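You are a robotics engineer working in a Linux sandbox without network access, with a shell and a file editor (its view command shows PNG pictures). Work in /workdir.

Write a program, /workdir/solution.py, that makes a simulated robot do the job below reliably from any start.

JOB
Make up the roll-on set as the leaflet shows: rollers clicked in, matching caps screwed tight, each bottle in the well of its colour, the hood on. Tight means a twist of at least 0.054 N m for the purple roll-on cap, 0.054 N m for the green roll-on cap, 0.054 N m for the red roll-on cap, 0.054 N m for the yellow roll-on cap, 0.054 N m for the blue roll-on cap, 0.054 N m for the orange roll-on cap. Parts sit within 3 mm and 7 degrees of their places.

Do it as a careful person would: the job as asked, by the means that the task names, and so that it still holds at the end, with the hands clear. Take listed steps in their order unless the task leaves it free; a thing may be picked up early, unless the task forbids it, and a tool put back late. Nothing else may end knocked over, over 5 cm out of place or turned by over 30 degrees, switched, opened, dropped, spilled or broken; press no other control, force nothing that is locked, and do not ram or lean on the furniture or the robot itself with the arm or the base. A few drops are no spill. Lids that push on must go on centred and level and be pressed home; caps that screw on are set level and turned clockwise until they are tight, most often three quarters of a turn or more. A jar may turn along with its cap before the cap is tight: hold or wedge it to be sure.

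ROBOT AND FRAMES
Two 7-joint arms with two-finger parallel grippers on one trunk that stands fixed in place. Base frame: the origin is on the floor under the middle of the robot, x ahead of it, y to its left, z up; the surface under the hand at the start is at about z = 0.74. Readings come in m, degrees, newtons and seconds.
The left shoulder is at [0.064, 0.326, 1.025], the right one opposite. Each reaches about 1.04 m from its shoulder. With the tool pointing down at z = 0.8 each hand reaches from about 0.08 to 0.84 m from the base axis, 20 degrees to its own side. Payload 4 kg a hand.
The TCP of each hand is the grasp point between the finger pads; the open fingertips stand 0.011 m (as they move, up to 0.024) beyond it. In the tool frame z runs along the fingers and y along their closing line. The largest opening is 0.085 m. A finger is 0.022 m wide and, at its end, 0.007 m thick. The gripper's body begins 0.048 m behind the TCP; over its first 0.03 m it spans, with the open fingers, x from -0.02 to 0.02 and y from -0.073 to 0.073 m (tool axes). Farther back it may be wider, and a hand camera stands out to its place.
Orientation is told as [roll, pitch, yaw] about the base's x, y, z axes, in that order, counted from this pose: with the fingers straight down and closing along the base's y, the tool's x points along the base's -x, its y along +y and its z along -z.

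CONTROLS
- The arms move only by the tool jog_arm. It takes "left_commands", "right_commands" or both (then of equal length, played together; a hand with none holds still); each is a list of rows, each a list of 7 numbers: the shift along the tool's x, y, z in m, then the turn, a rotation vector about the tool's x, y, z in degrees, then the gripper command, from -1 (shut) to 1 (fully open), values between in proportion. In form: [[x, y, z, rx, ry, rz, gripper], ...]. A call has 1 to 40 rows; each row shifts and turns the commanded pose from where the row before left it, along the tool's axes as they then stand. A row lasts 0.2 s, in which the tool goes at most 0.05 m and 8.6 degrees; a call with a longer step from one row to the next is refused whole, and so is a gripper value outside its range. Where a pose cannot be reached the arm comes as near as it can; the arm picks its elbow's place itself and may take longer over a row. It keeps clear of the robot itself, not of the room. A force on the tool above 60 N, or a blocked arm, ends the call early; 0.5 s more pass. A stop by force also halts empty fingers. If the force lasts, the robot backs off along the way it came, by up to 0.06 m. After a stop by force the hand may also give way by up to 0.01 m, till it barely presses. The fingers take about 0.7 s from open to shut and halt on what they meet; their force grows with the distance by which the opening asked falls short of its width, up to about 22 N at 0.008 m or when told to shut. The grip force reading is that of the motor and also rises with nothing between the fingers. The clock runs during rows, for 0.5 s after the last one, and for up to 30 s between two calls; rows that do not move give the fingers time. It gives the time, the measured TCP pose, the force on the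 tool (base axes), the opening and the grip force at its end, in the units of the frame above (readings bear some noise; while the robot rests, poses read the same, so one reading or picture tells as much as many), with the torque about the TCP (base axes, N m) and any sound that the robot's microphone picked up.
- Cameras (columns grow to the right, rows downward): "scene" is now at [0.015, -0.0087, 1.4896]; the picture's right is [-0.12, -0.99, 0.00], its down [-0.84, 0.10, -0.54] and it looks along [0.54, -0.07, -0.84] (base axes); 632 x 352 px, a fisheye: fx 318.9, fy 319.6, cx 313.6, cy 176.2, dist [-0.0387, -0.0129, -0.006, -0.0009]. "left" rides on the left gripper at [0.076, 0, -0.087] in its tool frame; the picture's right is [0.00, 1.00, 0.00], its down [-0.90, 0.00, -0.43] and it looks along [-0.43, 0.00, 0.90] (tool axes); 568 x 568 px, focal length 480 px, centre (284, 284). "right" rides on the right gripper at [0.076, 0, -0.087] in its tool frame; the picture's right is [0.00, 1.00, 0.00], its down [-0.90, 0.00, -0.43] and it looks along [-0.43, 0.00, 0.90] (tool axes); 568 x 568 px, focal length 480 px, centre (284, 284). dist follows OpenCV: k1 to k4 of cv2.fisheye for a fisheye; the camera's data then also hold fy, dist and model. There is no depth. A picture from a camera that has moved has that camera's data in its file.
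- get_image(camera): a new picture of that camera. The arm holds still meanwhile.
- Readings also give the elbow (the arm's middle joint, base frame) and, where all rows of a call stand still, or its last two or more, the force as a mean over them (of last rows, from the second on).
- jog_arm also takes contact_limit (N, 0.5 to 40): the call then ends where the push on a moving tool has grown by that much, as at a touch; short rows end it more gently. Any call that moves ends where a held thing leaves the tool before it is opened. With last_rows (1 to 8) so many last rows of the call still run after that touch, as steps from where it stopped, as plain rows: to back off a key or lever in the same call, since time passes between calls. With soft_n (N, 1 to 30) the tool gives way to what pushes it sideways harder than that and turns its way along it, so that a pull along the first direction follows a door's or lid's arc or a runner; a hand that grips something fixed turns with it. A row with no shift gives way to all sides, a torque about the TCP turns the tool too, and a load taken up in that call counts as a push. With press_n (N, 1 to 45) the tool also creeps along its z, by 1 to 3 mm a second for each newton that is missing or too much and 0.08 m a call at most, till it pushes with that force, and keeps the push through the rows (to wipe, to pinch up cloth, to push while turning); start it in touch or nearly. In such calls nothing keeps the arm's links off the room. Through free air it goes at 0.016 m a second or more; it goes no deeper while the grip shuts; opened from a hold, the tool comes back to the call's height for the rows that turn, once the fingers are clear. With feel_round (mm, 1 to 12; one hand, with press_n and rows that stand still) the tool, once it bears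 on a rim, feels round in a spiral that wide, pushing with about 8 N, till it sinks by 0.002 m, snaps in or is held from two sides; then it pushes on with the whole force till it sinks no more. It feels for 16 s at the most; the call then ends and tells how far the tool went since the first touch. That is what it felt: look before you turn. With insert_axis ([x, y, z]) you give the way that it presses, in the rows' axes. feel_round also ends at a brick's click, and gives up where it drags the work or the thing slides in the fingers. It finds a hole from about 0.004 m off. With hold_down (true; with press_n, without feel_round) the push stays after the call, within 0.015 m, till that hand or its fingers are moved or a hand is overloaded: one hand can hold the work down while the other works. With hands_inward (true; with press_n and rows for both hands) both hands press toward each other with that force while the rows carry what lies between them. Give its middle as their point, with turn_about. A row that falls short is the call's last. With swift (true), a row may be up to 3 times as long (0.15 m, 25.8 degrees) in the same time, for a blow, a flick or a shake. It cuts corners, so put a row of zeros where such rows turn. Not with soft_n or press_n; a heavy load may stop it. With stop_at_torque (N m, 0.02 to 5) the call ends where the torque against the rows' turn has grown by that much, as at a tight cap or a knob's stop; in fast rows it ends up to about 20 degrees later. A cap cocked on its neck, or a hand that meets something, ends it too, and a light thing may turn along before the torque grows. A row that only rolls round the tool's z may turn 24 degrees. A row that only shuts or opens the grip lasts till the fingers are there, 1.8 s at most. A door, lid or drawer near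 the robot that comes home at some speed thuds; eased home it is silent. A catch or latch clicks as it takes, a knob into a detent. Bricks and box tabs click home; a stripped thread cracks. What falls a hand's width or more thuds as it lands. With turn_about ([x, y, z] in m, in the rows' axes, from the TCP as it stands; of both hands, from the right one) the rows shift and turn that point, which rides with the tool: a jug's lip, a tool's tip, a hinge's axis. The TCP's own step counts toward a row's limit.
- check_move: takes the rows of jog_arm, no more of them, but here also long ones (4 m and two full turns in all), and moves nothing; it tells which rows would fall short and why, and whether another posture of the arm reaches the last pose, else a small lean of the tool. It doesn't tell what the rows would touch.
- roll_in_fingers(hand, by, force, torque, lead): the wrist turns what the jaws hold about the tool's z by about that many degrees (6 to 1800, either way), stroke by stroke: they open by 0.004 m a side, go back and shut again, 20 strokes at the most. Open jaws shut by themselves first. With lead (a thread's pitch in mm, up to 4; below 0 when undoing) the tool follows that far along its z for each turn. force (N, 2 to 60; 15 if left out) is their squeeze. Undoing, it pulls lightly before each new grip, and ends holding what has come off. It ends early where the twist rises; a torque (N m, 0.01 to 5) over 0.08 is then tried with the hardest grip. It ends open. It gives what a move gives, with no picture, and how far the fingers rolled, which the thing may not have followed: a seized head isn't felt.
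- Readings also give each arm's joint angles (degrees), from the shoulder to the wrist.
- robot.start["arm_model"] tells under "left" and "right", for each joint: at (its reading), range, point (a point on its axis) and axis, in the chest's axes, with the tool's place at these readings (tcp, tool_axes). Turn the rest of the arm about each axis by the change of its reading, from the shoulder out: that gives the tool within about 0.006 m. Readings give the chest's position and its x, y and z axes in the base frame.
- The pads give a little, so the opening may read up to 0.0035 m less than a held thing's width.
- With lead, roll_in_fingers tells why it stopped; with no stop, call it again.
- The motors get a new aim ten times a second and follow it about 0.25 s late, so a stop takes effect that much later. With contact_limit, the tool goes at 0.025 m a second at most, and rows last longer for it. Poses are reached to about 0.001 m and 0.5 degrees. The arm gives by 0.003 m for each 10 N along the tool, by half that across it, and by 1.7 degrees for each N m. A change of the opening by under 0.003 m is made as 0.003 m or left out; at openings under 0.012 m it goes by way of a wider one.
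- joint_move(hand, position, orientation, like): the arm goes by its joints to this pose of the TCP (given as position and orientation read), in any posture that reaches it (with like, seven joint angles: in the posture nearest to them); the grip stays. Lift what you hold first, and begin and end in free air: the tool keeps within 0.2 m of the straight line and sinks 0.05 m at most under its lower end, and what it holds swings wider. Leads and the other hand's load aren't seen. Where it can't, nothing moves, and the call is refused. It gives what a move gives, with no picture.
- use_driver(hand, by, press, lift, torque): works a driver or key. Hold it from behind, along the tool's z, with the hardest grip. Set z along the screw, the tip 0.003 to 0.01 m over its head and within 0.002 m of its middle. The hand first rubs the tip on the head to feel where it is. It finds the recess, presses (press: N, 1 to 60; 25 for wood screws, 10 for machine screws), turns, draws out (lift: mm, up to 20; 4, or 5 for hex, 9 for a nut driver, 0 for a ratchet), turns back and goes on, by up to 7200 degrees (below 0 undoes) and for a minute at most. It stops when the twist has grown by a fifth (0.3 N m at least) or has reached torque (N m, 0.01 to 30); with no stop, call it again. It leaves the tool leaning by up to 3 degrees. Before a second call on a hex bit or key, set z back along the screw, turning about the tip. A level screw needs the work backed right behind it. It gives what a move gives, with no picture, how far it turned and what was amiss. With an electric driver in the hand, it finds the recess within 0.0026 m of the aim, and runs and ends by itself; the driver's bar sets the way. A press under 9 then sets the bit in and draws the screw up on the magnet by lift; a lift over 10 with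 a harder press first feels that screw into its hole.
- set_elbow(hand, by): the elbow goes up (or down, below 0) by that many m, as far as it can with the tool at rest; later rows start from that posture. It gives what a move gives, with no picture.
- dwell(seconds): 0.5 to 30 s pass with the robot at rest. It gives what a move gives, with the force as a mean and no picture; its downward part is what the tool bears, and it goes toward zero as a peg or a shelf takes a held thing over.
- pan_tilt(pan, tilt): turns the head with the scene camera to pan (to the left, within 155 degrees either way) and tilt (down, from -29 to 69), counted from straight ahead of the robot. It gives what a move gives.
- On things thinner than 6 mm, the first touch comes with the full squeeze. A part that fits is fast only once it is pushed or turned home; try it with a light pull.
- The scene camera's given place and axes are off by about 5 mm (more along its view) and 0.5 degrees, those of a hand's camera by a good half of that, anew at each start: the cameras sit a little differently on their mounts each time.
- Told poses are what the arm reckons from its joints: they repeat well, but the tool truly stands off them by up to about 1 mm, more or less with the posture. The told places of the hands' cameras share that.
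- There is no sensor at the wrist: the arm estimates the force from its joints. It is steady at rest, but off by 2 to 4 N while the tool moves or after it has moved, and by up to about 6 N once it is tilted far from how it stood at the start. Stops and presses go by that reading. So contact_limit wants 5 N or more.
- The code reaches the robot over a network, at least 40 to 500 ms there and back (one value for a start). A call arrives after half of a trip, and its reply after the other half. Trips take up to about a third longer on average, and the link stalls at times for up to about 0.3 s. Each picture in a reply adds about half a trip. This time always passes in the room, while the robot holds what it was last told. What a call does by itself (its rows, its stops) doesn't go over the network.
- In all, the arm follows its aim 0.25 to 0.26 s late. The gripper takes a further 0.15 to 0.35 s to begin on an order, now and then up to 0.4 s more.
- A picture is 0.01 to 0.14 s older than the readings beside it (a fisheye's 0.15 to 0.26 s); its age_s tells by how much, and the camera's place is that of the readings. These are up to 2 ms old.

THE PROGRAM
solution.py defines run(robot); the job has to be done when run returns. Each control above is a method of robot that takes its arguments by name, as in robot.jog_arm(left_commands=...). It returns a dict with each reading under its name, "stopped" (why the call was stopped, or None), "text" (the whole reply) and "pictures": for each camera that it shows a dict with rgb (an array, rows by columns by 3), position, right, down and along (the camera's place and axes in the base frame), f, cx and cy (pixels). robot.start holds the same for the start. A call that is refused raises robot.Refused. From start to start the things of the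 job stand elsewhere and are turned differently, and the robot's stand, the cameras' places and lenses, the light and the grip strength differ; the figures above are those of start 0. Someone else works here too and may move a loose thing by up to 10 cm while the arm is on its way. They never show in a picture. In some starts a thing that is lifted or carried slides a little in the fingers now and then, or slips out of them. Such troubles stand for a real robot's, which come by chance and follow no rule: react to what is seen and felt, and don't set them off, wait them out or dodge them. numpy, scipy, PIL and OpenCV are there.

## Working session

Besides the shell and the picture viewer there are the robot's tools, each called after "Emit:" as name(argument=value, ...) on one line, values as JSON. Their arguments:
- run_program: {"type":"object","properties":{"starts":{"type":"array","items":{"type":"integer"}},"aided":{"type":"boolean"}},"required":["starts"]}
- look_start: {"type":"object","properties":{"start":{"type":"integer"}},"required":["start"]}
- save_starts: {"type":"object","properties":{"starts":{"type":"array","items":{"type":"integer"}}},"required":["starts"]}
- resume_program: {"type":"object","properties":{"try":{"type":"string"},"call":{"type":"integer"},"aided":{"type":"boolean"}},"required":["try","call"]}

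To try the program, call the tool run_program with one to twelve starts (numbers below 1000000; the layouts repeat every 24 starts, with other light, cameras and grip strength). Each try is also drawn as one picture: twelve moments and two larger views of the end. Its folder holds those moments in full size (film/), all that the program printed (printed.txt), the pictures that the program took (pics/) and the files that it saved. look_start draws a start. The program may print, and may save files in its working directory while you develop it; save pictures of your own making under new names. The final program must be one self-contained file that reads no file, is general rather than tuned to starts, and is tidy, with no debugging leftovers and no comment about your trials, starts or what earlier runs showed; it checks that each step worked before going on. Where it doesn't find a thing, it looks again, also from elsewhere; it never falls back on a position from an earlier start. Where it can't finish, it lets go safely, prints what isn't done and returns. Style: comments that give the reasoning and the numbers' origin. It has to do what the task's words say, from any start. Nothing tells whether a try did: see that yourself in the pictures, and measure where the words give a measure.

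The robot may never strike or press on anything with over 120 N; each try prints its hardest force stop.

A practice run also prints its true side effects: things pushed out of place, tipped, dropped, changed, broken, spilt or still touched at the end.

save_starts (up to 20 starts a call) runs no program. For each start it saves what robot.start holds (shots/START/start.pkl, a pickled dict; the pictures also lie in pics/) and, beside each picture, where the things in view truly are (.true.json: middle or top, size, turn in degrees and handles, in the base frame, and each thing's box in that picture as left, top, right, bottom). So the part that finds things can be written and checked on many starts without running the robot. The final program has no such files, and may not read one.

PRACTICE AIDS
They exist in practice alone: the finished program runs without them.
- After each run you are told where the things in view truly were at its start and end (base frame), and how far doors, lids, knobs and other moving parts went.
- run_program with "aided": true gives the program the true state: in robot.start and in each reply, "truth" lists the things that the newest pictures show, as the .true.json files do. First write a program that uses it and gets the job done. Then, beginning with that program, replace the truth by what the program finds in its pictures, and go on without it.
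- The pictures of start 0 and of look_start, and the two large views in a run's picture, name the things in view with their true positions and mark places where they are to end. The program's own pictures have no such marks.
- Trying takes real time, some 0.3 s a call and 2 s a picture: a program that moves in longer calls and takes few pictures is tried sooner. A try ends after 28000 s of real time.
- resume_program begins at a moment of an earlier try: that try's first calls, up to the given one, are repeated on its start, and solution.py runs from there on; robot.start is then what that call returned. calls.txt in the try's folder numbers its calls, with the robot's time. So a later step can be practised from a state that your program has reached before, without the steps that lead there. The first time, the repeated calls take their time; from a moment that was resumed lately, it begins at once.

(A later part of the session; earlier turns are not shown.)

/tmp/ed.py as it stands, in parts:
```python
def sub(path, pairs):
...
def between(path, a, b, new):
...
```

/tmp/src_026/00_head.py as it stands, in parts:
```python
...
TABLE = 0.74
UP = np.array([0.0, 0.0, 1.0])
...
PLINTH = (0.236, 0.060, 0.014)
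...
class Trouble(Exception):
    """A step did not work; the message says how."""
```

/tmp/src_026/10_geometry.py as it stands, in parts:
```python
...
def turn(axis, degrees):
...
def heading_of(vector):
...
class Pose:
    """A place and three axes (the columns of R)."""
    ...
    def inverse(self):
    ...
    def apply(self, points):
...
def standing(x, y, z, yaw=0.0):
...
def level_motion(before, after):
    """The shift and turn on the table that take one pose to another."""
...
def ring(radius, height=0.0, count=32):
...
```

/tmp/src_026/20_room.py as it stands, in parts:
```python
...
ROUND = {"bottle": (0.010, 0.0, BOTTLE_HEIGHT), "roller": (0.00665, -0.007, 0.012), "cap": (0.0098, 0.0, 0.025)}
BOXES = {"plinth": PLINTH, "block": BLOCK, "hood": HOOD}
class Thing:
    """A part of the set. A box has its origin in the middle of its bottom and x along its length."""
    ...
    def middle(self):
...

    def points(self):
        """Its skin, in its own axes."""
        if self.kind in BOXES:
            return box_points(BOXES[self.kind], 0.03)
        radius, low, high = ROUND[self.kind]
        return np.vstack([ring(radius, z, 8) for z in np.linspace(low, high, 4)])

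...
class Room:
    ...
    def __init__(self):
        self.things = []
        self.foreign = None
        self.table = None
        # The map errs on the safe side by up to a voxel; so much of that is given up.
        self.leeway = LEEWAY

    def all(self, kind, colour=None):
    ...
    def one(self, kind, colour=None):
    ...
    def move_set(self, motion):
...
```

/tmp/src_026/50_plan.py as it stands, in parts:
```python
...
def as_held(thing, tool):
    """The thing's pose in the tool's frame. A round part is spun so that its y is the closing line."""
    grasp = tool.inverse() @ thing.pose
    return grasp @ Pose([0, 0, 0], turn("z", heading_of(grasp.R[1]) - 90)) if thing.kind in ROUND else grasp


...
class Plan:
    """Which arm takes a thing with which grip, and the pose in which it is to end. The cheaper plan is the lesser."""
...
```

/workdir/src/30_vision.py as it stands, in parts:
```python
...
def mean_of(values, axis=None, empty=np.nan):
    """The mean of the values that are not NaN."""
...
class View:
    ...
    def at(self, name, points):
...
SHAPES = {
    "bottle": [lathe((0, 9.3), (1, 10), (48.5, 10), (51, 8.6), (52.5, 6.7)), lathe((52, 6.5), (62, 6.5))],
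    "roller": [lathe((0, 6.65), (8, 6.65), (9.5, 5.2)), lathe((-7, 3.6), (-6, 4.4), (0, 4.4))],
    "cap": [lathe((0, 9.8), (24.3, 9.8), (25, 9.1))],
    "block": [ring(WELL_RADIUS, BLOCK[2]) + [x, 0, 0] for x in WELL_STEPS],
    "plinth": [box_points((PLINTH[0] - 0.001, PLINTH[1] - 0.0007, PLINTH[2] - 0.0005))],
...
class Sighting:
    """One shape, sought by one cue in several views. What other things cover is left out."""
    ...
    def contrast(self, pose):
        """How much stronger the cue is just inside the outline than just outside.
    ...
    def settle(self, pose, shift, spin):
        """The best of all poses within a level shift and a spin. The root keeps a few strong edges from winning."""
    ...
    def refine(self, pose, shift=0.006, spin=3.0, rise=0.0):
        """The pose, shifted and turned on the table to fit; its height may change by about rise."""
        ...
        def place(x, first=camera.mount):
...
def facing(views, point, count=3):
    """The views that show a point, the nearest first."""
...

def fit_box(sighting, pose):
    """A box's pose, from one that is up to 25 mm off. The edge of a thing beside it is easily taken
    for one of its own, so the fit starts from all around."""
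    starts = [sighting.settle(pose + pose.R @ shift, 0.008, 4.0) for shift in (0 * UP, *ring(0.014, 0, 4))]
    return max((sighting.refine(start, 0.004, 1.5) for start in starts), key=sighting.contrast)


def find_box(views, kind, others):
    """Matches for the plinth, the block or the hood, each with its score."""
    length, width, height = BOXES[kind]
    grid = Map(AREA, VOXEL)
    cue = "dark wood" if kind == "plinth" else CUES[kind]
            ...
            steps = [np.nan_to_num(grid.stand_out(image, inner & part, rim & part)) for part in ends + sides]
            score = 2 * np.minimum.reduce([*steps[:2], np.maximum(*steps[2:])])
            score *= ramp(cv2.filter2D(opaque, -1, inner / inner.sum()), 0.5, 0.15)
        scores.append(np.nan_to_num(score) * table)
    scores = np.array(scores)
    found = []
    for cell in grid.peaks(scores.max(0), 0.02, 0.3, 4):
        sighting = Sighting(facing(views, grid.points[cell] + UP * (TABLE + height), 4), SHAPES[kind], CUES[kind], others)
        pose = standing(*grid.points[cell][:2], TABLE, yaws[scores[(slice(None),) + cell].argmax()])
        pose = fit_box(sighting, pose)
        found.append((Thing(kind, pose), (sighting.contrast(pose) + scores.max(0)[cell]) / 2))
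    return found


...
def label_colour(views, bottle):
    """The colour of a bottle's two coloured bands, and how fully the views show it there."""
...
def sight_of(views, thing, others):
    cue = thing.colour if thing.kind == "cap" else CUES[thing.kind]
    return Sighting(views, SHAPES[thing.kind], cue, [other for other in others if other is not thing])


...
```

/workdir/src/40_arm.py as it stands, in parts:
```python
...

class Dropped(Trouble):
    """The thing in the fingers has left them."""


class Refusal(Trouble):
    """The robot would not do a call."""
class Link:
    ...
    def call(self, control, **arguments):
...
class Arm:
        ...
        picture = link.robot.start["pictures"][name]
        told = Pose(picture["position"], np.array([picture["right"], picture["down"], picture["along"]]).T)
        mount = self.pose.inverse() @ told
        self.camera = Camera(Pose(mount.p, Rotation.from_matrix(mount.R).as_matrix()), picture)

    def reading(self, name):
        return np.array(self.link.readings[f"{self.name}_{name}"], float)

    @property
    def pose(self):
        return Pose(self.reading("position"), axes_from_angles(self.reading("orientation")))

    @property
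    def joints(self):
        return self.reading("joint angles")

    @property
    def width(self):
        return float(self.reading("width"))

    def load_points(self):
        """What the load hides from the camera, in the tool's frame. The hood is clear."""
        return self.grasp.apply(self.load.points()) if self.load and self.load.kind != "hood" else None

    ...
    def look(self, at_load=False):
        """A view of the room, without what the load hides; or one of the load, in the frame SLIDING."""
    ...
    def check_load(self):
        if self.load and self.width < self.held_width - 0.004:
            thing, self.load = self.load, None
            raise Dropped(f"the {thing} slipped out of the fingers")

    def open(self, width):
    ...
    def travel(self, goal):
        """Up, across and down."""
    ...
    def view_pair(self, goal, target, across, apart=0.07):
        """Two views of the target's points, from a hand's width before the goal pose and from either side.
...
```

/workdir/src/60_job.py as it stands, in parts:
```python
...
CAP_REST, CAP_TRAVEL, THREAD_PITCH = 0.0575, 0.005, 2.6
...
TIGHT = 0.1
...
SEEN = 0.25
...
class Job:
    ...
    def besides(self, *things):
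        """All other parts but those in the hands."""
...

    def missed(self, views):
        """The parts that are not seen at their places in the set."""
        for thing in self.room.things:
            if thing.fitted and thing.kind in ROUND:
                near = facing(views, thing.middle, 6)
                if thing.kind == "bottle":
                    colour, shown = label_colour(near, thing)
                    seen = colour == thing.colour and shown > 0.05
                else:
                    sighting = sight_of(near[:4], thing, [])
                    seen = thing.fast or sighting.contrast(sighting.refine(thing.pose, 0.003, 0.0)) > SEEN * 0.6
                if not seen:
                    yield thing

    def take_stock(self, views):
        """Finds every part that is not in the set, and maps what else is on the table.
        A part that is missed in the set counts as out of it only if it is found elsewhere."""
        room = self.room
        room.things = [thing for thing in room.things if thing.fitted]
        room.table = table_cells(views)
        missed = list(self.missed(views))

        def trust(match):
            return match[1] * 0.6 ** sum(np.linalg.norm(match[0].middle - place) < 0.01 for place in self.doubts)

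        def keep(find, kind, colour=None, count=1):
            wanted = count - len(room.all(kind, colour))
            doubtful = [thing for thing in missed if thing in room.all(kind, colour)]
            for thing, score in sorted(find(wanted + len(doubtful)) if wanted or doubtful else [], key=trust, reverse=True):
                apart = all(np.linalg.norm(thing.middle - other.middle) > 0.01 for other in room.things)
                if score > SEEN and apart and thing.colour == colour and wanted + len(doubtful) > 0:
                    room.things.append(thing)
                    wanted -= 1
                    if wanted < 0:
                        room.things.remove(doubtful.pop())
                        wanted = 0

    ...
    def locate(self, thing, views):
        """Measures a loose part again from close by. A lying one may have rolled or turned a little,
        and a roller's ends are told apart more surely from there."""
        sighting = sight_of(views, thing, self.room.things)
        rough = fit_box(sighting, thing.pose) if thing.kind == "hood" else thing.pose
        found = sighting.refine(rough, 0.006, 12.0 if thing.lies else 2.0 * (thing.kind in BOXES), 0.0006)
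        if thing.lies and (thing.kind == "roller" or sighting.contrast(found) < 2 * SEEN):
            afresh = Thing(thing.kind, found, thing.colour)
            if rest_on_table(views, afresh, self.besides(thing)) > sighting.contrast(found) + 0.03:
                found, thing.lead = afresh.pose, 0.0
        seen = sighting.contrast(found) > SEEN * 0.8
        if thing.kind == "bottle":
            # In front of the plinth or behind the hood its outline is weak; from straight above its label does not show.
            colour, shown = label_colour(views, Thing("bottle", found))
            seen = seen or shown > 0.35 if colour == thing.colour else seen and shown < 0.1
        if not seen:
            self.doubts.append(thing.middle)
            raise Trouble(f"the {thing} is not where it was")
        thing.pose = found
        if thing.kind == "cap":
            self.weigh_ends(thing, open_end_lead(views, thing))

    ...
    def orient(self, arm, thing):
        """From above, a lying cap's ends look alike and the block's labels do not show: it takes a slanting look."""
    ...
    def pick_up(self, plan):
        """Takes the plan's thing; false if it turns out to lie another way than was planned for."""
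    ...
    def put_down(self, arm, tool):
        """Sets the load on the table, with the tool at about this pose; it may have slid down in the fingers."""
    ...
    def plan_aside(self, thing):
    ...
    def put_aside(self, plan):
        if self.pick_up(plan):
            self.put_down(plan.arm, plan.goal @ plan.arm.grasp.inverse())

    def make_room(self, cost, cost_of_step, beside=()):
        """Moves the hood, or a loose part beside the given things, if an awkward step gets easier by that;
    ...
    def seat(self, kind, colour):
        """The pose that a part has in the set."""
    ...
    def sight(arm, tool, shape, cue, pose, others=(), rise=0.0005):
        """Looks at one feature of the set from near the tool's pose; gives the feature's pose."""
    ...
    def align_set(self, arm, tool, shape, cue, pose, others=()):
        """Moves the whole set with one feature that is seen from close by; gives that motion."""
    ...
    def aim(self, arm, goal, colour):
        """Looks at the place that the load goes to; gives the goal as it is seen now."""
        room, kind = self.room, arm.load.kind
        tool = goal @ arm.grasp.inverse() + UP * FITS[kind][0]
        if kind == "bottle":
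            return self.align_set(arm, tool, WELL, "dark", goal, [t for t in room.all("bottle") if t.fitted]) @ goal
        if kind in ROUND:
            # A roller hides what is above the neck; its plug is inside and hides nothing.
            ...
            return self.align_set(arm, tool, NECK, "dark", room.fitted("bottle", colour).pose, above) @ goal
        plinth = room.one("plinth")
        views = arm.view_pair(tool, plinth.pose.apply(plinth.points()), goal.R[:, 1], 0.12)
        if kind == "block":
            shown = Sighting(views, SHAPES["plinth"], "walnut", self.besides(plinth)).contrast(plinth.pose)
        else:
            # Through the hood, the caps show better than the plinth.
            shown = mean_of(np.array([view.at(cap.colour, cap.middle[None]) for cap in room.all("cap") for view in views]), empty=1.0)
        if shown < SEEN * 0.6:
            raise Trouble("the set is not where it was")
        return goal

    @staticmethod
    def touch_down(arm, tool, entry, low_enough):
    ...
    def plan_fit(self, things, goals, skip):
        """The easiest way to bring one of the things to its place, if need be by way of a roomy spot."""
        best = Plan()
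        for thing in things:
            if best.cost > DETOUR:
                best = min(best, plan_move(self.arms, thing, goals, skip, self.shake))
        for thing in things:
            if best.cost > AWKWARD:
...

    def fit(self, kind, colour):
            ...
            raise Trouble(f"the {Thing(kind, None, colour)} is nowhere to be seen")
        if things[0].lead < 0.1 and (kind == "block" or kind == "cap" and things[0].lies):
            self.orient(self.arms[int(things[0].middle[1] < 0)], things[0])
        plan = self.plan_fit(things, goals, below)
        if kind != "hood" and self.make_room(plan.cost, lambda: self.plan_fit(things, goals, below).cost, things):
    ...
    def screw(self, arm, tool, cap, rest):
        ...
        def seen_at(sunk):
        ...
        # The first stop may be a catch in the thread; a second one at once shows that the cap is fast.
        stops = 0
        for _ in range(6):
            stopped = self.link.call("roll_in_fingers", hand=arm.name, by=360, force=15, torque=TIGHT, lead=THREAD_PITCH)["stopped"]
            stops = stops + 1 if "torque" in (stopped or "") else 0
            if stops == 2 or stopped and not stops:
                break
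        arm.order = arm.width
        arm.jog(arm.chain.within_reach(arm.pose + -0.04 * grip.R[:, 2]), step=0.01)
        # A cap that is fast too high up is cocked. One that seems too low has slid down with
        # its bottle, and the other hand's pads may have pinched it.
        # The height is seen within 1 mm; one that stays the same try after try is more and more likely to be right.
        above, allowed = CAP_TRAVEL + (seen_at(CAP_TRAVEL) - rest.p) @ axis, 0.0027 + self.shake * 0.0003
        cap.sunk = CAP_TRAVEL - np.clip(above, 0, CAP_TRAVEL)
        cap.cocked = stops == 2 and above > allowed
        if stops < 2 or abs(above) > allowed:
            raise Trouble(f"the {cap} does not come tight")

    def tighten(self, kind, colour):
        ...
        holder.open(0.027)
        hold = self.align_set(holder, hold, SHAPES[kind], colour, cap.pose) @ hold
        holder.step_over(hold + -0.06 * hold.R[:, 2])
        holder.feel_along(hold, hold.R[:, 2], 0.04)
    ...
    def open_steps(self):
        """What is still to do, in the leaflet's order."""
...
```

```bash
cd /workdir; cp -r src /tmp/src_027; ls runs | tail -20; ls runs/027_start17 | head -30; cat runs/027_start17/notes.txt | head -60; cat /tmp/ed.py; cat tools/off.py; cat tools/sv.py
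```

```text
023_start0
023_start1
023_start6
023_start8
024_start24
024_start48
025_start24
025_start48
026_start1
026_start12
026_start13
026_start14
026_start15
026_start16
027_start1
027_start15
027_start17
027_start18
027_start19
027_start20
calls.txt
film
film.png
foreign185.npy
foreign275.npy
foreign358.npy
foreign450.npy
foreign538.npy
foreign78.npy
log.pkl
notes.txt
pics
printed.txt
solution.py
state185.pkl
state275.pkl
state358.pkl
state450.pkl
state538.pkl
state78.pkl
survey   (call 0, t=0, real 0, cpu 0)
  missed []
  lead -0.09
  lead 0.00
  lead 0.51
  lead -0.10
  stock block(0.598,-0.171), plinth(0.675,-0.140), hood(0.795,-0.130), purple cap(0.806,-0.327L), green cap(0.450,0.182L), red cap(0.751,0.256L), yellow cap(0.716,-0.469L), blue cap(0.384,-0.234L), orange cap(0.734,-0.095L), purple bottle(0.625,0.049), green bottle(0.554,0.002), red bottle(0.751,0.121), yellow bottle(0.703,0.131), blue bottle(0.498,-0.240), orange bottle(0.682,0.024), roller(0.404,-0.323L), roller(0.758,-0.281L), roller(0.528,-0.074L), roller(0.588,-0.383L), roller(0.745,-0.377L), roller(0.526,-0.316L)
fit block None  (call 78, t=166, real 222, cpu 50)
  locate [84] block contrast 0.66 err [ 0.5  0.1 -0.1] yaw 0.1 tilt 0
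  align [89] moved [-0.1  0.  -0.1] yaw -0.03 contrast 0.78 err [ 0.4  0.4 -0.1] yaw 0.1 tilt 0
  plan block (0.597,-0.171) right (0, 0, 0) cost 0.0
  locate [95] block contrast 0.63 err [ 0.5 -0.3 -0.3] yaw 0.1 tilt 0
     [109 jog_arm] stopped in row 4 (right hand): the held thing left the tool; the commanded pose is now the  z=0.8754 F=[2.6, 0.6, -1.0] 
  !! [109] the block slipped out of the fingers
  > the block slipped out of the fingers; looking again
survey   (call 112, t=272, real 273, cpu 51)
  missed []
  lead -0.26
  lead -0.12
  stock block(0.249,0.027), hood(0.795,-0.131), purple cap(0.806,-0.327L), green cap(0.450,0.182L), red cap(0.751,0.256L), yellow cap(0.716,-0.469L), blue cap(0.385,-0.234L), orange cap(0.734,-0.095L), purple bottle(0.625,0.049), green bottle(0.554,0.002), red bottle(0.751,0.121), yellow bottle(0.703,0.131), blue bottle(0.498,-0.240), orange bottle(0.682,0.024), roller(0.405,-0.324L), roller(0.526,-0.316L), roller(0.588,-0.383L), roller(0.758,-0.281L), roller(0.528,-0.075L), roller(0.745,-0.377L)
fit block None  (call 185, t=422, real 400, cpu 101)
  !! [197] the block is not where it was
  > the block is not where it was; looking again
survey   (call 201, t=500, real 433, cpu 101)
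  missed []
  lead 0.04
  lead -0.19
  lead -0.08
  lead 0.46
  lead 0.55
  stock block(0.251,-0.127), hood(0.795,-0.131), purple cap(0.806,-0.327L), green cap(0.450,0.182L), red cap(0.751,0.256L), yellow cap(0.716,-0.469L), blue cap(0.384,-0.234L), orange cap(0.734,-0.095L), purple bottle(0.625,0.049), green bottle(0.554,0.002), red bottle(0.751,0.121), yellow bottle(0.703,0.132), blue bottle(0.498,-0.240), orange bottle(0.682,0.024), roller(0.405,-0.324L), roller(0.758,-0.281L), roller(0.588,-0.383L), roller(0.526,-0.316L), roller(0.745,-0.377L), roller(0.528,-0.074L)
fit block None  (call 275, t=646, real 577, cpu 158)
  !! [282] the block is not where it was
  > the block is not where it was; looking again
survey   (call 286, t=710, real 602, cpu 159)
  missed []
  lead 0.00
  lead -0.08
  lead 0.48
  stock block(0.252,0.064), hood(0.795,-0.130), purple cap(0.806,-0.327L), green cap(0.450,0.182L), red cap(0.751,0.256L), yellow cap(0.716,-0.469L), blue cap(0.384,-0.233L), orange cap(0.734,-0.095L), purple bottle(0.625,0.049), green bottle(0.554,0.002), red bottle(0.751,0.121), yellow bottle(0.703,0.131), blue bottle(0.498,-0.240), orange bottle(0.682,0.024), roller(0.405,-0.324L), roller(0.758,-0.281L), roller(0.745,-0.377L), roller(0.528,-0.075L), roller(0.588,-0.383L), roller(0.526,-0.316L)
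fit block None  (call 358, t=850, real 725, cpu 210)
  !! [370] the block is not where it was
  > the block is not where it was; looking again
  !! [372] joint_move was refused: it found no way there; nothing moved
survey   (call 376, t=931, real 757, cpu 211)
  missed []
  lead 0.02
  lead -0.01
  lead 0.11
  lead 0.47
  stock block(0.248,0.006), hood(0.795,-0.130), purple cap(0.806,-0.327L), green cap(0.450,0.182L), red cap(0.751,0.256L), yellow cap(0.716,-0.469L), blue cap(0.385,-0.233L), orange cap(0.734,-0.095L), purple bottle(0.625,0.049), green bottle(0.554,0.002), red bottle(0.751,0.121), yellow bottle(0.703,0.131), blue bottle(0.498,-0.239), orange bottle(0.682,0.024), roller(0.405,-0.323L), roller(0.588,-0.383L), roller(0.758,-0.281L), roller(0.526,-0.315L), roller(0.528,-0.075L), roller(0.745,-0.377L)
fit block None  (call 450, t=1078, real 867, cpu 244)
  !! [462] the block is not where it was
  > the block is not where it was; looking again
survey   (call 466, t=1156, real 898, cpu 244)
  missed []
  lead 0.16
  lead 0.05
  lead -0.10
  lead 0.55
def sub(path, pairs):
    path='/workdir/'+path; s=open(path).read()
    for a,b in pairs:
        assert s.count(a)==1, (path,a,s.count(a))
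        s=s.replace(a,b)
    open(path,'w').write(s)
def between(path, a, b, new):
    path='/workdir/'+path; s=open(path).read(); i=s.index(a); j=s.index(b,i+1) if b else len(s)
    open(path,'w').write(s[:i]+new+s[j:])
import pickle,glob,sys,time,os
for _f in sorted(glob.glob('/workdir/src/*.py')): exec(compile(open(_f).read(),_f,'exec'))
np.set_printoptions(precision=4,suppress=True,linewidth=190)
def readlog(d):
    out=[]
    with open(f'/workdir/runs/{d}/log.pkl','rb') as f:
        while True:
            try: out.append(pickle.load(f))
            except (EOFError,pickle.UnpicklingError): return out
class FakeRobot:
    class Refused(Exception): pass
    def __init__(s,start): s.start=start
def truth_list(r):
    T=(r.get('truth') if isinstance(r,dict) else None) or []
    return T['things'] if isinstance(T,dict) else T
def load(d):
    L=readlog(d); link=Link(FakeRobot(L[0][2])); room=Room(); arms={n:Arm(link,room,n) for n in ('left','right')}
    views=[]; truth={}
    for i,(name,k,r) in enumerate(L):
        if isinstance(r,str): continue
        if 'left_position' in r: link.readings=r
        for t in truth_list(r): truth[(t['name'],)+(tuple(t['centre']) if 'insert' in t['name'] else ())]=t
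        if name=='get_image' and k['camera']!='scene':
            a=arms[k['camera']]; v=View(r['pictures'][a.name]['rgb'],a.camera,a.pose,a.camera.blind(a.width)); v.arm=a.name; v.rgb=r["pictures"][a.name]["rgb"]; v.n=i; v.truth=truth_list(r); v.width=a.width; views.append(v)
    return views,list(truth.values()),arms
def sheet(ims,cols,name='/tmp/m.png',scale=1.0):
    ims=[cv2.resize(i,None,fx=scale,fy=scale,interpolation=cv2.INTER_AREA if scale<1 else cv2.INTER_CUBIC) for i in ims]
    ims=[np.dstack([i]*3) if i.ndim==2 else i for i in ims]
    ims+=[0*ims[0]]*(-len(ims)%cols)
    cv2.imwrite(name,np.vstack([np.hstack(ims[i:i+cols]) for i in range(0,len(ims),cols)]).astype(np.uint8)[:,:,::-1])
def tagged(d):
    V,T,A=load(d); learn_wood(V[:14]); tags={}
    for l in open(f'/workdir/runs/{d}/printed.txt'):
        w=l.split()
        if w and w[0]=='VIEW': tags[int(w[1])]=' '.join(w[2:-4])
    for v in V: v.tag=tags.get(v.n,'survey')
    return V,T,A
def tpose(T,key):
    t=[t for t in T if key in t['name']][0]; return standing(t['centre'][0],t['centre'][1],TABLE,t['yaw'])
def draw(v,shape,pose,im=None,col=(255,0,255)):
    im=v.rgb.copy() if im is None else im
    pts,_=outline(v,shape,pose)
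    for u in np.round(v.project(pose.apply(pts))).astype(int)[::2]:
        if 0<=u[0]<568 and 0<=u[1]<568: im[u[1],u[0]]=col
    return im
def calibrated(d):
    V,T,A=tagged(d)
    for n,a in A.items():
        t=tpose(T,'block'); calibrate(a.camera,[v for v in V if v.tag=='block' and v.arm==n]+facing([v for v in V[:14] if v.arm==n],t.p,2),t)
    return V,T,A
def restore(d,n):
    """job as it was at call n (state saved at or before it); readings at call n"""
    L=readlog(d); job=Job(FakeRobot(L[0][2]))
    ks=sorted(int(f.split('state')[1][:-4]) for f in glob.glob(f'/workdir/runs/{d}/state*.pkl')); k=max([k for k in ks if k<=n] or ks[:1])
    st=pickle.load(open(f'/workdir/runs/{d}/state{k}.pkl','rb')); room=job.room
    for dd in st['things']:
        t=Thing(dd['kind'],None); t.__dict__.update(dd); t.pose=Pose(*dd['pose']); room.things.append(t)
    room.foreign=np.load(f'/workdir/runs/{d}/'+st['foreign']).astype(np.float32); room.table=st['table']; job.wells=st['wells']; job.calibrated=True
    for a,(p,R,w) in zip(job.arms,st['cams']): a.camera.mount=Pose(p,R); a.camera.wood=w
    job.L=L; at(job,n); return job
def at(job,n):
    for name,k,r in job.L[:n+1][::-1]:
        if not isinstance(r,str) and 'left_position' in r: job.link.readings=r; return
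def view(job,n,load=None,at_load=False):
    while job.L[n][0]!='get_image': n-=1
    at(job,n); name,k,r=job.L[n]; a=job.arms[k['camera']=='right']; rgb=r['pictures'][a.name]['rgb']
    v=View(rgb,a.camera,SLIDING if at_load else a.pose,a.camera.blind(a.width,load)); v.rgb=rgb; v.n=n; v.truth=truth_list(r); v.arm=a; v.width=a.width; return v
def views_before(job,n,count):
    out=[]
    while len(out)<count: out.append(view(job,n)); n=out[-1].n-1
    return out[::-1]
def grey(x,lo=0,hi=1): return np.clip((np.nan_to_num(x,nan=lo)-lo)/(hi-lo)*255,0,255).astype(np.uint8)
exec(open('/workdir/tools/off.py').read())
import resource
KEY={'block':'well block','roller':'insert','cap':'roll-on cap','bottle':'roll-on bottle','hood':'display hood','plinth':'plinth'}
def first_views(d):
    L=readlog(d); job=Job(FakeRobot(L[0][2])); job.L=L; ns=[i for i,l in enumerate(L) if l[0]=='get_image'][:21]
    for a in job.arms:
        shots=[]
        for n in ns:
            if L[n][1]['camera']==a.name: at(job,n); shots.append((L[n][2]['pictures'][a.name]['rgb'],a.pose))
        calibrate(a.camera,shots)
    V=[view(job,n) for n in ns]; job.L=None
    return job,V
import re
def surveys(d):
    """cached: list of (call, shots) with camera data, truth"""
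    f=f'/tmp/sv/{d}.pkl'
    if not os.path.exists(f):
        os.makedirs('/tmp/sv',exist_ok=True)
        job,V=first_views(d); L=readlog(d); job.L=L; S=[]
        for n in [int(x) for x in re.findall(r'^survey +\(call (\d+)',open(f'/workdir/runs/{d}/notes.txt').read(),re.M)]:
            ns=[i for i in range(n,len(L)) if L[i][0]=='get_image'][:21]
            if len(ns)<21: continue
            shots=[]
            for i in ns:
                at(job,i); a=job.arms[L[i][1]['camera']=='right']; shots.append((a.name,L[i][2]['pictures'][a.name]['rgb'],a.pose.p,a.pose.R,truth_list(L[i][2])))
            ks=[int(g.split('state')[1][:-4]) for g in glob.glob(f'/workdir/runs/{d}/state*.pkl')]; ks=[k for k in ks if k>=ns[-1]]
            fitted=[t for t in pickle.load(open(f'/workdir/runs/{d}/state{min(ks)}.pkl','rb'))['things'] if t['fitted']] if n and ks else [] if not n else None
            if fitted is not None: S.append((n,shots,fitted))
        pickle.dump((L[0][2],[(a.camera.mount.p,a.camera.mount.R,a.camera.wood) for a in job.arms],S),open(f,'wb'))
    return pickle.load(open(f,'rb'))
def each(d,only=None):
    start,cams,S=surveys(d)
    for n,shots,fitted in S:
        if only is not None and n not in only: continue
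        job=Job(FakeRobot(start))
        for a,(p,R,w) in zip(job.arms,cams): a.camera.mount=Pose(p,R); a.camera.wood=w
        V=[]
        for name,rgb,p,R,tr in shots:
            c=job.arms[name=='right'].camera; v=View(rgb,c,Pose(p,R),c.blind(FULL_OPENING)); v.rgb=rgb; v.truth=tr; V.append(v)
        for dd in fitted:
            t=Thing(dd['kind'],None); t.__dict__.update(dd); t.pose=Pose(*dd['pose']); job.room.things.append(t)
        T=list({(t['name'],tuple(t['centre'])):t for v in V for t in v.truth}.values())
        yield n,job,V,T
def error(t,T):
    c=[x for x in T if KEY[t.kind] in x['name'] and (t.kind=='roller' or (t.colour or '') in x['name'])]
    return min([1000*np.linalg.norm((t.middle-x['centre'])[:2]) for x in c],default=-1)
```

```bash
cd /workdir; grep -l "slipped" runs/*/notes.txt; grep -h -B6 "!!.*slipped" runs/*/notes.txt | cut -c1-220; cat /tmp/lg.py; python /tmp/lg.py 027_start17 100 112
```

```text
runs/020_start2/notes.txt
runs/025_start24/notes.txt
runs/027_start1/notes.txt
runs/027_start17/notes.txt
  inhand [781] w=0.0124 c0 0.01 c 0.12 shift [-1.4 -0.   2. ] spin 10.1 | err [-1.4 -0.8  1.5] tilt 90
  align [792] moved [-0.8  1.3] yaw 0.00 contrast 0.75 err [ 0.1  0.1 -0. ] tilt 0
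  inhand [794] w=0.0124 c0 0.17 c 0.21 shift [-0.8 -0.   1.2] spin -7.2 | err [-1.5  0.   1.3] tilt 0
     [798 jog_arm] stopped in row 5 (right hand): the force on the tool changed by as much as was asked; the   z=0.8401 F=[-1.3, -1.5, 4.1] 
     [799 jog_arm] stopped in row 4 (right hand): the force on the tool changed by as much as was asked; the   z=0.8401 F=[-0.7, -2.0, 2.3] 
     [802 jog_arm] stopped in row 2 (right hand): the held thing left the tool; the commanded pose is now the  z=0.8444 F=[-0.2, 0.1, 0.8] 
  !! [802] the roller slipped out of the fingers
--
  lead -0.12
  stock block(0.381,-0.014), plinth(0.635,0.033), hood(0.748,0.018), purple cap(0.457,-0.225L), green cap(0.627,0.220L), red cap(0.497,0.312L), yellow cap(0.497,-0.044L), blue cap(0.364,-0.278L), orange cap(0.576,0.266L)
aside 26.3 at [ 782.6 -239.3  746.7]
  plan ASIDE (0.44,0.20) roller (0.783,-0.239) right (54, 66, 0) cost 26.3
  locate [83] roller contrast 0.62 err [0.2 0.1 0.6] tilt 90
  table [91] -0.5 (vision -0.0)
  !! [94] the roller slipped out of the fingers
--
fit cap orange  (call 922, t=1872, real 1282, cpu 122)
  lead 0.33
  locate [932] orange cap contrast 0.68 err [ 98.3 110.2 -77.2] h 139 tilt 0
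  plan ASIDE (0.64,0.24) hood (0.790,-0.021) left (60, 20, 0) cost 1.9
  locate [942] hood contrast 1.08 err [ 0.8  0.  -9.4] yaw 0.0 tilt 0
     [951 jog_arm] stopped in row 5 (left hand): the held thing left the tool; the commanded pose is now the   z=0.8892 F=[-1.8, -0.4, 1.1] 
  !! [951] the hood slipped out of the fingers
--
fit block None  (call 78, t=166, real 222, cpu 50)
  locate [84] block contrast 0.66 err [ 0.5  0.1 -0.1] yaw 0.1 tilt 0
  align [89] moved [-0.1  0.  -0.1] yaw -0.03 contrast 0.78 err [ 0.4  0.4 -0.1] yaw 0.1 tilt 0
  plan block (0.597,-0.171) right (0, 0, 0) cost 0.0
  locate [95] block contrast 0.63 err [ 0.5 -0.3 -0.3] yaw 0.1 tilt 0
     [109 jog_arm] stopped in row 4 (right hand): the held thing left the tool; the commanded pose is now the  z=0.8754 F=[2.6, 0.6, -1.0] 
  !! [109] the block slipped out of the fingers
exec(open('/workdir/tools/off.py').read())
d=sys.argv[1]; L=readlog(d)
for n in range(int(sys.argv[2]),int(sys.argv[3])):
    name,k,r=L[n]
    if isinstance(r,str): print(n,name,r); continue
    h=k.get('hand') or k.get('camera') or ('left' if 'left_commands' in k else 'right')
    if h+'_position' not in r: print(n,name); continue
    print(n,name[:9],h[0],'t=%.1f'%r['t'],{a:b for a,b in k.items() if a in('contact_limit','by')} or '',len(k.get(h+'_commands',[])),np.array(r[h+'_position']),r[h+'_orientation'],r[h+'_wrist_force'],r[h+'_width'],(r['stopped'] or '')[:50],[l for l in r['text'].split('\n') if 'heard' in l] or '')
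100 jog_arm r t=248.6  2 [ 0.5979 -0.1711  0.7782] [-0.4, 0.1, 96.1] [0.5, 1.4, 1.2] 0.0544  
101 jog_arm r t=250.0  2 [ 0.5968 -0.1717  0.7757] [0.2, -0.1, 96.1] [0.7, 1.3, 1.4] 0.0544  
102 jog_arm r t=251.4  2 [ 0.5979 -0.1715  0.7761] [0.1, -0.1, 96.1] [1.2, 1.5, 0.9] 0.0544  
103 jog_arm r t=253.7  1 [ 0.5979 -0.1714  0.7763] [0.2, -0.1, 96.1] [1.3, 1.4, 1.0] 0.0381  
104 jog_arm r t=255.6  5 [ 0.5976 -0.1709  0.807 ] [0.1, -0.1, 96.1] [0.8, -0.2, -0.3] 0.0381  
105 jog_arm r t=257.2  3 [ 0.5975 -0.171   0.8661] [0.2, -0.1, 96.1] [2.6, -1.5, -1.4] 0.0381  
106 joint_mov r t=258.8  0 [ 0.6154 -0.1398  0.8755] [0.1, -0.1, 90.3] [1.0, -2.6, -2.3] 0.0381  
107 jog_arm r t=260.2  2 [ 0.6153 -0.1399  0.8753] [0.0, -0.2, 89.8] [0.7, -2.2, -1.9] 0.0381  
108 get_image
109 jog_arm r t=262.8  6 [ 0.7004 -0.1403  0.8754] [0.2, 0.4, 90.0] [2.6, 0.6, -1.0] 0.0189 stopped in row 4 (right hand): the held thing left 
110 joint_mov r t=267.7  0 [ 0.4949 -0.4217  1.0197] [-18.6, -12.3, 127.5] [1.5, 2.4, -1.0] 0.0  
111 joint_mov r t=271.2  0 [ 0.33   -0.47    1.0403] [0.0, 15.2, 159.9] [0.8, 1.1, 0.0] 0.0  
```

View /workdir/runs/027_start17/film.png

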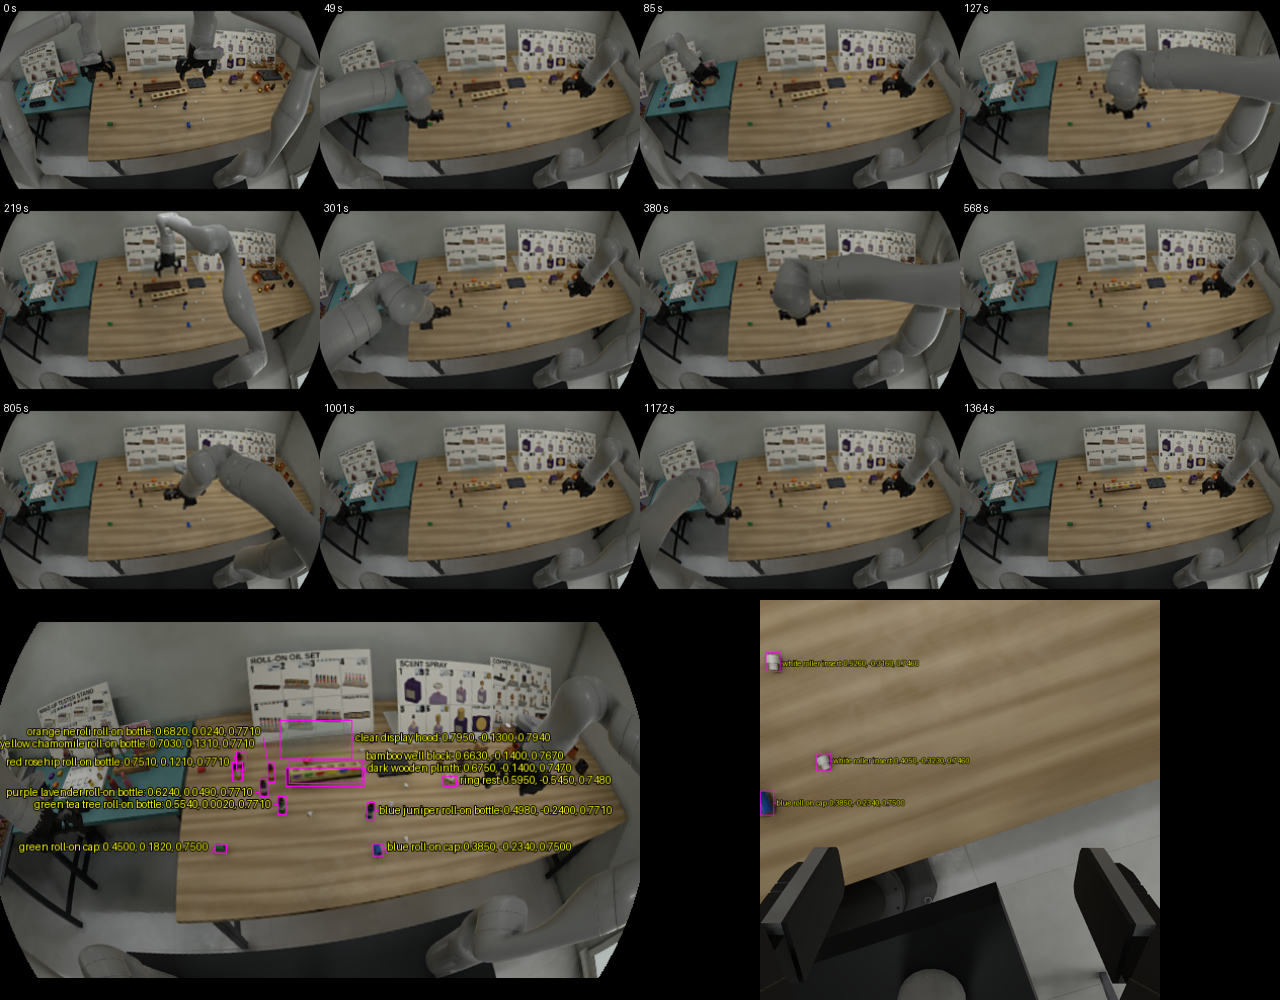

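```bash
cd /workdir; cat > /tmp/e1.py <<'EOF'
exec(open('/tmp/ed.py').read())
sub('src/50_plan.py', [('''    """The thing's pose in the tool's frame. A round part is spun so that its y is the closing line."""
    grasp = tool.inverse() @ thing.pose
    return grasp @ Pose([0, 0, 0], turn("z", heading_of(grasp.R[1]) - 90)) if thing.kind in ROUND else grasp
''','''    """The thing's pose in the tool's frame. A round part is spun so that its y is the closing line,
    or the tool's x if it is held by its ends."""
    grasp = tool.inverse() @ thing.pose
    line = grasp.R[0 if abs(grasp.R[1, 2]) > 0.7 else 1]
    return grasp @ Pose([0, 0, 0], turn("z", heading_of(line) - 90)) if thing.kind in ROUND else grasp
''')])
sub('src/20_room.py', [('''    def points(self):
        """Its skin, in its own axes."""
''','''    @property
    def raised(self):
        """Whether it is a loose box that rests on something; the lowest step of the set is 7 mm high."""
        return self.kind in BOXES and not self.fitted and self.pose.p[2] > TABLE + 0.004

    def points(self):
        """Its skin, in its own axes."""
'''),
('''        self.table = None
''','''        self.table = None
        # The kinds of part of which one has slipped out of the fingers, and may have landed on the set.
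        self.dropped = set()
''')])
sub('src/40_arm.py', [('''class Dropped(Trouble):
    """The thing in the fingers has left them."""


''',''),
('''            raise Dropped(f"the {thing} slipped''','''            self.room.dropped.add(thing.kind)
            raise Trouble(f"the {thing} slipped''')])
sub('src/30_vision.py', [('''def fit_box(sighting, pose):
    """A box's pose, from one that is up to 25 mm off. The edge of a thing beside it is easily taken
    for one of its own, so the fit starts from all around."""
    starts = [sighting.settle(pose + pose.R @ shift, 0.008, 4.0) for shift in (0 * UP, *ring(0.014, 0, 4))]
    return max((sighting.refine(start, 0.004, 1.5) for start in starts), key=sighting.contrast)


def find_box(views, kind, others):
    """Matches for the plinth, the block or the hood, each with its score."""
    length, width, height = BOXES[kind]
''','''def fit_box(sighting, pose, rise=0.0):
    """A box's pose, from one that is up to 25 mm off, and by about rise in height. The edge of a thing
    beside it is easily taken for one of its own, so the fit starts from all around."""
    starts = [sighting.settle(pose + pose.R @ shift, 0.008, 4.0) for shift in (0 * UP, *ring(0.014, 0, 4))]
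    return max((sighting.refine(start, 0.004, 1.5, rise) for start in starts), key=sighting.contrast)


def find_box(views, kind, others, rise=0.0):
    """Matches for the plinth, the block or the hood, each with its score. It stands about rise above the table."""
    length, width, height = BOXES[kind] + UP * rise
'''),
('''        pose = standing(*grid.points[cell][:2], TABLE, yaws[scores[(slice(None),) + cell].argmax()])
        pose = fit_box(sighting, pose)
''','''        pose = standing(*grid.points[cell][:2], TABLE + rise, yaws[scores[(slice(None),) + cell].argmax()])
        pose = fit_box(sighting, pose, rise)
'''),
('''    return Sighting(views, SHAPES[thing.kind], cue, [other for other in others if other is not thing])
''','''    return Sighting(views, SHAPES[thing.kind], cue, [other for other in others if other is not thing and not thing.raised])


def presence(views, thing):
    """The score of a round part at its place in the set. A bottle's outline is weak there, so its label counts."""
    near = facing(views, thing.middle, 6)
    if thing.kind == "bottle":
        colour, shown = label_colour(near, thing)
        return min(0.6, 3 * shown) * (colour == thing.colour)
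    sighting = sight_of(near[:4], thing, [])
    return sighting.contrast(sighting.refine(thing.pose, 0.003, 0.0))
''')])
between('src/60_job.py','    def missed(self, views):','    def take_stock','''    def missed(self, views):
        """The parts that are not seen at their places in the set."""
        placed = [thing for thing in self.room.things if thing.fitted and thing.kind in ROUND and not thing.fast]
        return [thing for thing in placed if presence(views, thing) < SEEN * 0.6]

    def landings(self, views, kind):
        """Matches on the set for a part that was dropped: a box may rest anywhere on it, a round part in its own place."""
        if kind not in self.room.dropped:
            return []
        if kind in BOXES:
            return find_box(views, kind, [], PLINTH[2])
        action, wanted, colour = self.open_steps()[0]
        if (action, wanted) != ("fit", kind):
            return []
        thing = Thing(kind, self.seat(kind, colour), colour)
        thing.fitted = True
        return [(thing, presence(views, thing))]

''')
sub('src/60_job.py', [('missed = list(self.missed(views))','missed = self.missed(views)'),
('''            for thing, score in sorted(find(wanted + len(doubtful)) if wanted or doubtful else [], key=trust, reverse=True):
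                apart = all(np.linalg.norm(thing.middle - other.middle) > 0.01 for other in room.things)
                if score > SEEN and apart and thing.colour == colour and wanted + len(doubtful) > 0:
''','''            matches = find(wanted + len(doubtful)) + self.landings(views, kind) if wanted or doubtful else []
            for thing, score in sorted(matches, key=trust, reverse=True):
                apart = thing.fitted or all(np.linalg.norm(thing.middle - other.middle) > 0.01 for other in room.things)
                if score > SEEN and apart and colour in (None, thing.colour) and wanted + len(doubtful) > 0:
'''),
('''        rough = fit_box(sighting, thing.pose) if thing.kind == "hood" else thing.pose
''','''        rough = fit_box(sighting, thing.pose, 0.005 * thing.raised) if thing.kind == "hood" or thing.raised else thing.pose
'''),
('''        if self.pick_up(plan):
            self.put_down(plan.arm, plan.goal @ plan.arm.grasp.inverse())
''','''        if self.pick_up(plan):
            self.put_down(plan.arm, plan.goal @ plan.arm.grasp.inverse())
            plan.thing.pose = plan.goal
'''),
('''        plinth = room.one("plinth")
        views = arm.view_pair(tool, plinth.pose.apply(plinth.points()), goal.R[:, 1], 0.12)
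        if kind == "block":
            shown = Sighting(views, SHAPES["plinth"], "walnut", self.besides(plinth)).contrast(plinth.pose)
        else:
            # Through the hood, the caps show better than the plinth.
            shown = mean_of(np.array([view.at(cap.colour, cap.middle[None]) for cap in room.all("cap") for view in views]), empty=1.0)
''','''        if kind == "block":
            plinth = room.one("plinth")
            views = arm.view_pair(tool, plinth.pose.apply(plinth.points()), goal.R[:, 1], 0.12)
            shown = Sighting(views, SHAPES["plinth"], "walnut", self.besides(plinth)).contrast(plinth.pose)
        else:
            # Through the hood, the caps show better than the plinth.
            arm.travel(tool + UP * 0.03)
            view = arm.look()
            shown = mean_of(np.array([view.at(cap.colour, cap.middle[None]) for cap in room.all("cap")]), empty=1.0)
'''),
('''        if things[0].lead < 0.1 and (kind == "block" or kind == "cap" and things[0].lies):
            self.orient(self.arms[int(things[0].middle[1] < 0)], things[0])
''','''        if things[0].lead < 0.1 and not things[0].raised and (kind == "block" or kind == "cap" and things[0].lies):
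            self.orient(self.arms[int(things[0].middle[1] < 0)], things[0])
'''),
('''        """The easiest way to bring one of the things to its place, if need be by way of a roomy spot."""
        best = Plan()
''','''        """The easiest way to bring one of the things to its place, if need be by way of a roomy spot.
        A box that rests on the set always goes there first: it may be askew, and it hides the plinth."""
        if things[0].raised:
            return self.plan_aside(things[0])
        best = Plan()
'''),
# screw: the turns made tell too whether a cap has run down its thread
('''        stops = 0
        for _ in range(6):
            stopped = self.link.call("roll_in_fingers", hand=arm.name, by=360, force=15, torque=TIGHT, lead=THREAD_PITCH)["stopped"]
            stops = stops + 1 if "torque" in (stopped or "") else 0
            if stops == 2 or stopped and not stops:
                break
''','''        stops = rolled = 0
        for _ in range(6):
            reply = self.link.call("roll_in_fingers", hand=arm.name, by=360, force=15, torque=TIGHT, lead=THREAD_PITCH)
            rolled += abs(reply.get("fingers rolled", 0))
            stops = stops + 1 if "torque" in (reply["stopped"] or "") else 0
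            if stops == 2 or reply["stopped"] and not stops:
                break
'''),
('''        # A cap that is fast too high up is cocked. One that seems too low has slid down with
        # its bottle, and the other hand's pads may have pinched it.
        # The height is seen within 1 mm; one that stays the same try after try is more and more likely to be right.
        above, allowed = CAP_TRAVEL + (seen_at(CAP_TRAVEL) - rest.p) @ axis, 0.0027 + self.shake * 0.0003
        cap.sunk = CAP_TRAVEL - np.clip(above, 0, CAP_TRAVEL)
        cap.cocked = stops == 2 and above > allowed
        if stops < 2 or abs(above) > allowed:
''','''        # A cap that is fast too high up is cocked, unless it has made nearly all of its two turns. One that
        # seems too low has slid down with its bottle, and the other hand's pads may have pinched it.
        # The height is seen within 1 mm; one that stays the same try after try is more and more likely to be right.
        above, allowed = CAP_TRAVEL + (seen_at(CAP_TRAVEL) - rest.p) @ axis, 0.0027 + self.shake * 0.0003
        cap.sunk = CAP_TRAVEL - np.clip(above, 0, CAP_TRAVEL)
        cap.cocked = stops == 2 and above > allowed + 0.0018 * (rolled > 600)
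        if stops < 2 or cap.cocked or above < -allowed:
'''),
('''        hold = self.align_set(holder, hold, SHAPES[kind], colour, cap.pose) @ hold
''','''        seen = self.sight(holder, hold, SHAPES[kind], colour, cap.pose, rise=0.002)
        room.move_set(motion := level_motion(cap.pose, seen))
        # A cap that seems too high shows that the outstretched arm sags; its fingers would then scrape the block.
        hold = motion @ hold + UP * np.clip(seen.p[2] - cap.pose.p[2], 0, 0.0025)
''')])
EOF
python /tmp/e1.py; grep -n "Dropped" src/*.py tools/*.py; grep -n "align\b.*" runs/027_start20/notes.txt | tail -22 | cut -c1-150; grep -n "roll_in" runs/027_start20/notes.txt | head -8 | cut -c1-220; python -V
```

```text
201:  align [988] moved [-2.2  0.4 -0.1] yaw 0.00 contrast 0.80 err [-0.4  0.7 -0.1] tilt 0
202:  align [1005] moved [ 0.3 -0.6  1.5] yaw 0.00 contrast 0.69 err [-0.   0.1  0.5] tilt 0
206:  align [1020] moved [ 0.7 -1.1  1.7] yaw 0.00 contrast 0.66 err [0.3 0.6 0.7] tilt 0
213:  align [1117] moved [-0.1  0.  -2.9] yaw 0.00 contrast 0.78 err [-0.5  0.5 -0.2] tilt 0
214:  align [1135] moved [ 0.2  0.6 -2.9] yaw 0.00 contrast 0.67 err [-0.3  1.1 -0.2] tilt 1
218:  align [1150] moved [0.1 1.2 3.8] yaw 0.00 contrast 0.67 err [-0.3  0.7 -0.2] tilt 0
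225:  align [1249] moved [-0.2 -0.5 -0.2] yaw 0.00 contrast 0.43 err [-0.3  0.5  4.6] tilt 0
226:  align [1266] moved [ 1.1  0.3 -3.7] yaw 0.00 contrast 0.66 err [-0.2  0.8  1.1] tilt 0
231:  align [1283] moved [1.2 1.3 2.9] yaw 0.00 contrast 0.65 err [-0.1  0.8 -0.1] tilt 1
233:  align [1306] moved [ 0.3 -0.9  2.6] yaw 0.00 contrast 0.80 err [ 0.5 -0.4  2.6] tilt 0
234:  align [1327] moved [ 3.4  1.1 -2.6] yaw 0.00 contrast 0.72 err [-0.1  0.7 -1.6] tilt 1
238:  align [1342] moved [ 4.1  1.4 -0.7] yaw 0.00 contrast 0.69 err [0.6 1.1 1.3] tilt 1
240:  align [1357] moved [ 4.1 -0.8  2. ] yaw -0.00 contrast 0.76 err [ 1.  -0.2  2. ] tilt 0
241:  align [1378] moved [ 3.6  1.2 -1.4] yaw 0.00 contrast 0.75 err [ 0.6  1.1 -0.4] tilt 1
245:  align [1393] moved [3.8 0.8 1.2] yaw 0.00 contrast 0.69 err [-0.2  0.6  2.2] tilt 0
247:  align [1408] moved [ 3.9 -1.   2.4] yaw 0.00 contrast 0.53 err [ 1.4 -0.1  2.4] tilt 0
248:  align [1429] moved [ 1.7  1.  -2.3] yaw 0.00 contrast 0.58 err [-0.9  0.9 -1.3] tilt 1
252:  align [1446] moved [ 1.2  1.  -0.7] yaw 0.00 contrast 0.52 err [-0.4  0.8  0.3] tilt 0
254:  align [1461] moved [ 2.4 -0.1  2.2] yaw 0.00 contrast 0.69 err [ 1.3 -0.2  2.2] tilt 0
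255:  align [1482] moved [ 4.8  1.5 -2.9] yaw 0.00 contrast 0.71 err [ 0.1  1.2 -1.9] tilt 1
260:  align [1498] moved [ 4.   1.2 -2.5] yaw 0.00 contrast 0.68 err [-0.7  1.  -1.5] tilt 1
262:  align [1518] moved [-0.4  1.   0.3] yaw -0.03 contrast 0.67 err [-0.8  0.3  0.3] yaw 0.1 tilt 0
196:     [965 roll_in_fingers]   z=0.8671 F=[-0.5, -0.6, 1.9] 360.0
197:     [966 roll_in_fingers] the twist at the wrist rose to the torque asked for  z=0.8644 F=[-0.8, 0.1, 1.4] 322.0
198:     [967 roll_in_fingers] the twist at the wrist rose to the torque asked for  z=0.8646 F=[-2.1, 1.3, -0.1] 2.0
203:     [1012 roll_in_fingers]   z=0.8691 F=[-0.7, 0.0, -0.7] 360.0
204:     [1013 roll_in_fingers] the twist at the wrist rose to the torque asked for  z=0.8676 F=[1.2, -0.6, 2.0] 322.0
205:     [1014 roll_in_fingers] the twist at the wrist rose to the torque asked for  z=0.8676 F=[-2.6, 1.2, 0.1] 2.0
215:     [1142 roll_in_fingers]   z=0.8703 F=[-0.8, 0.5, 0.0] -360.0
216:     [1143 roll_in_fingers] the twist at the wrist rose to the torque asked for  z=0.8666 F=[-2.4, 1.4, 0.1] 322.0
Python 3.13.15
```

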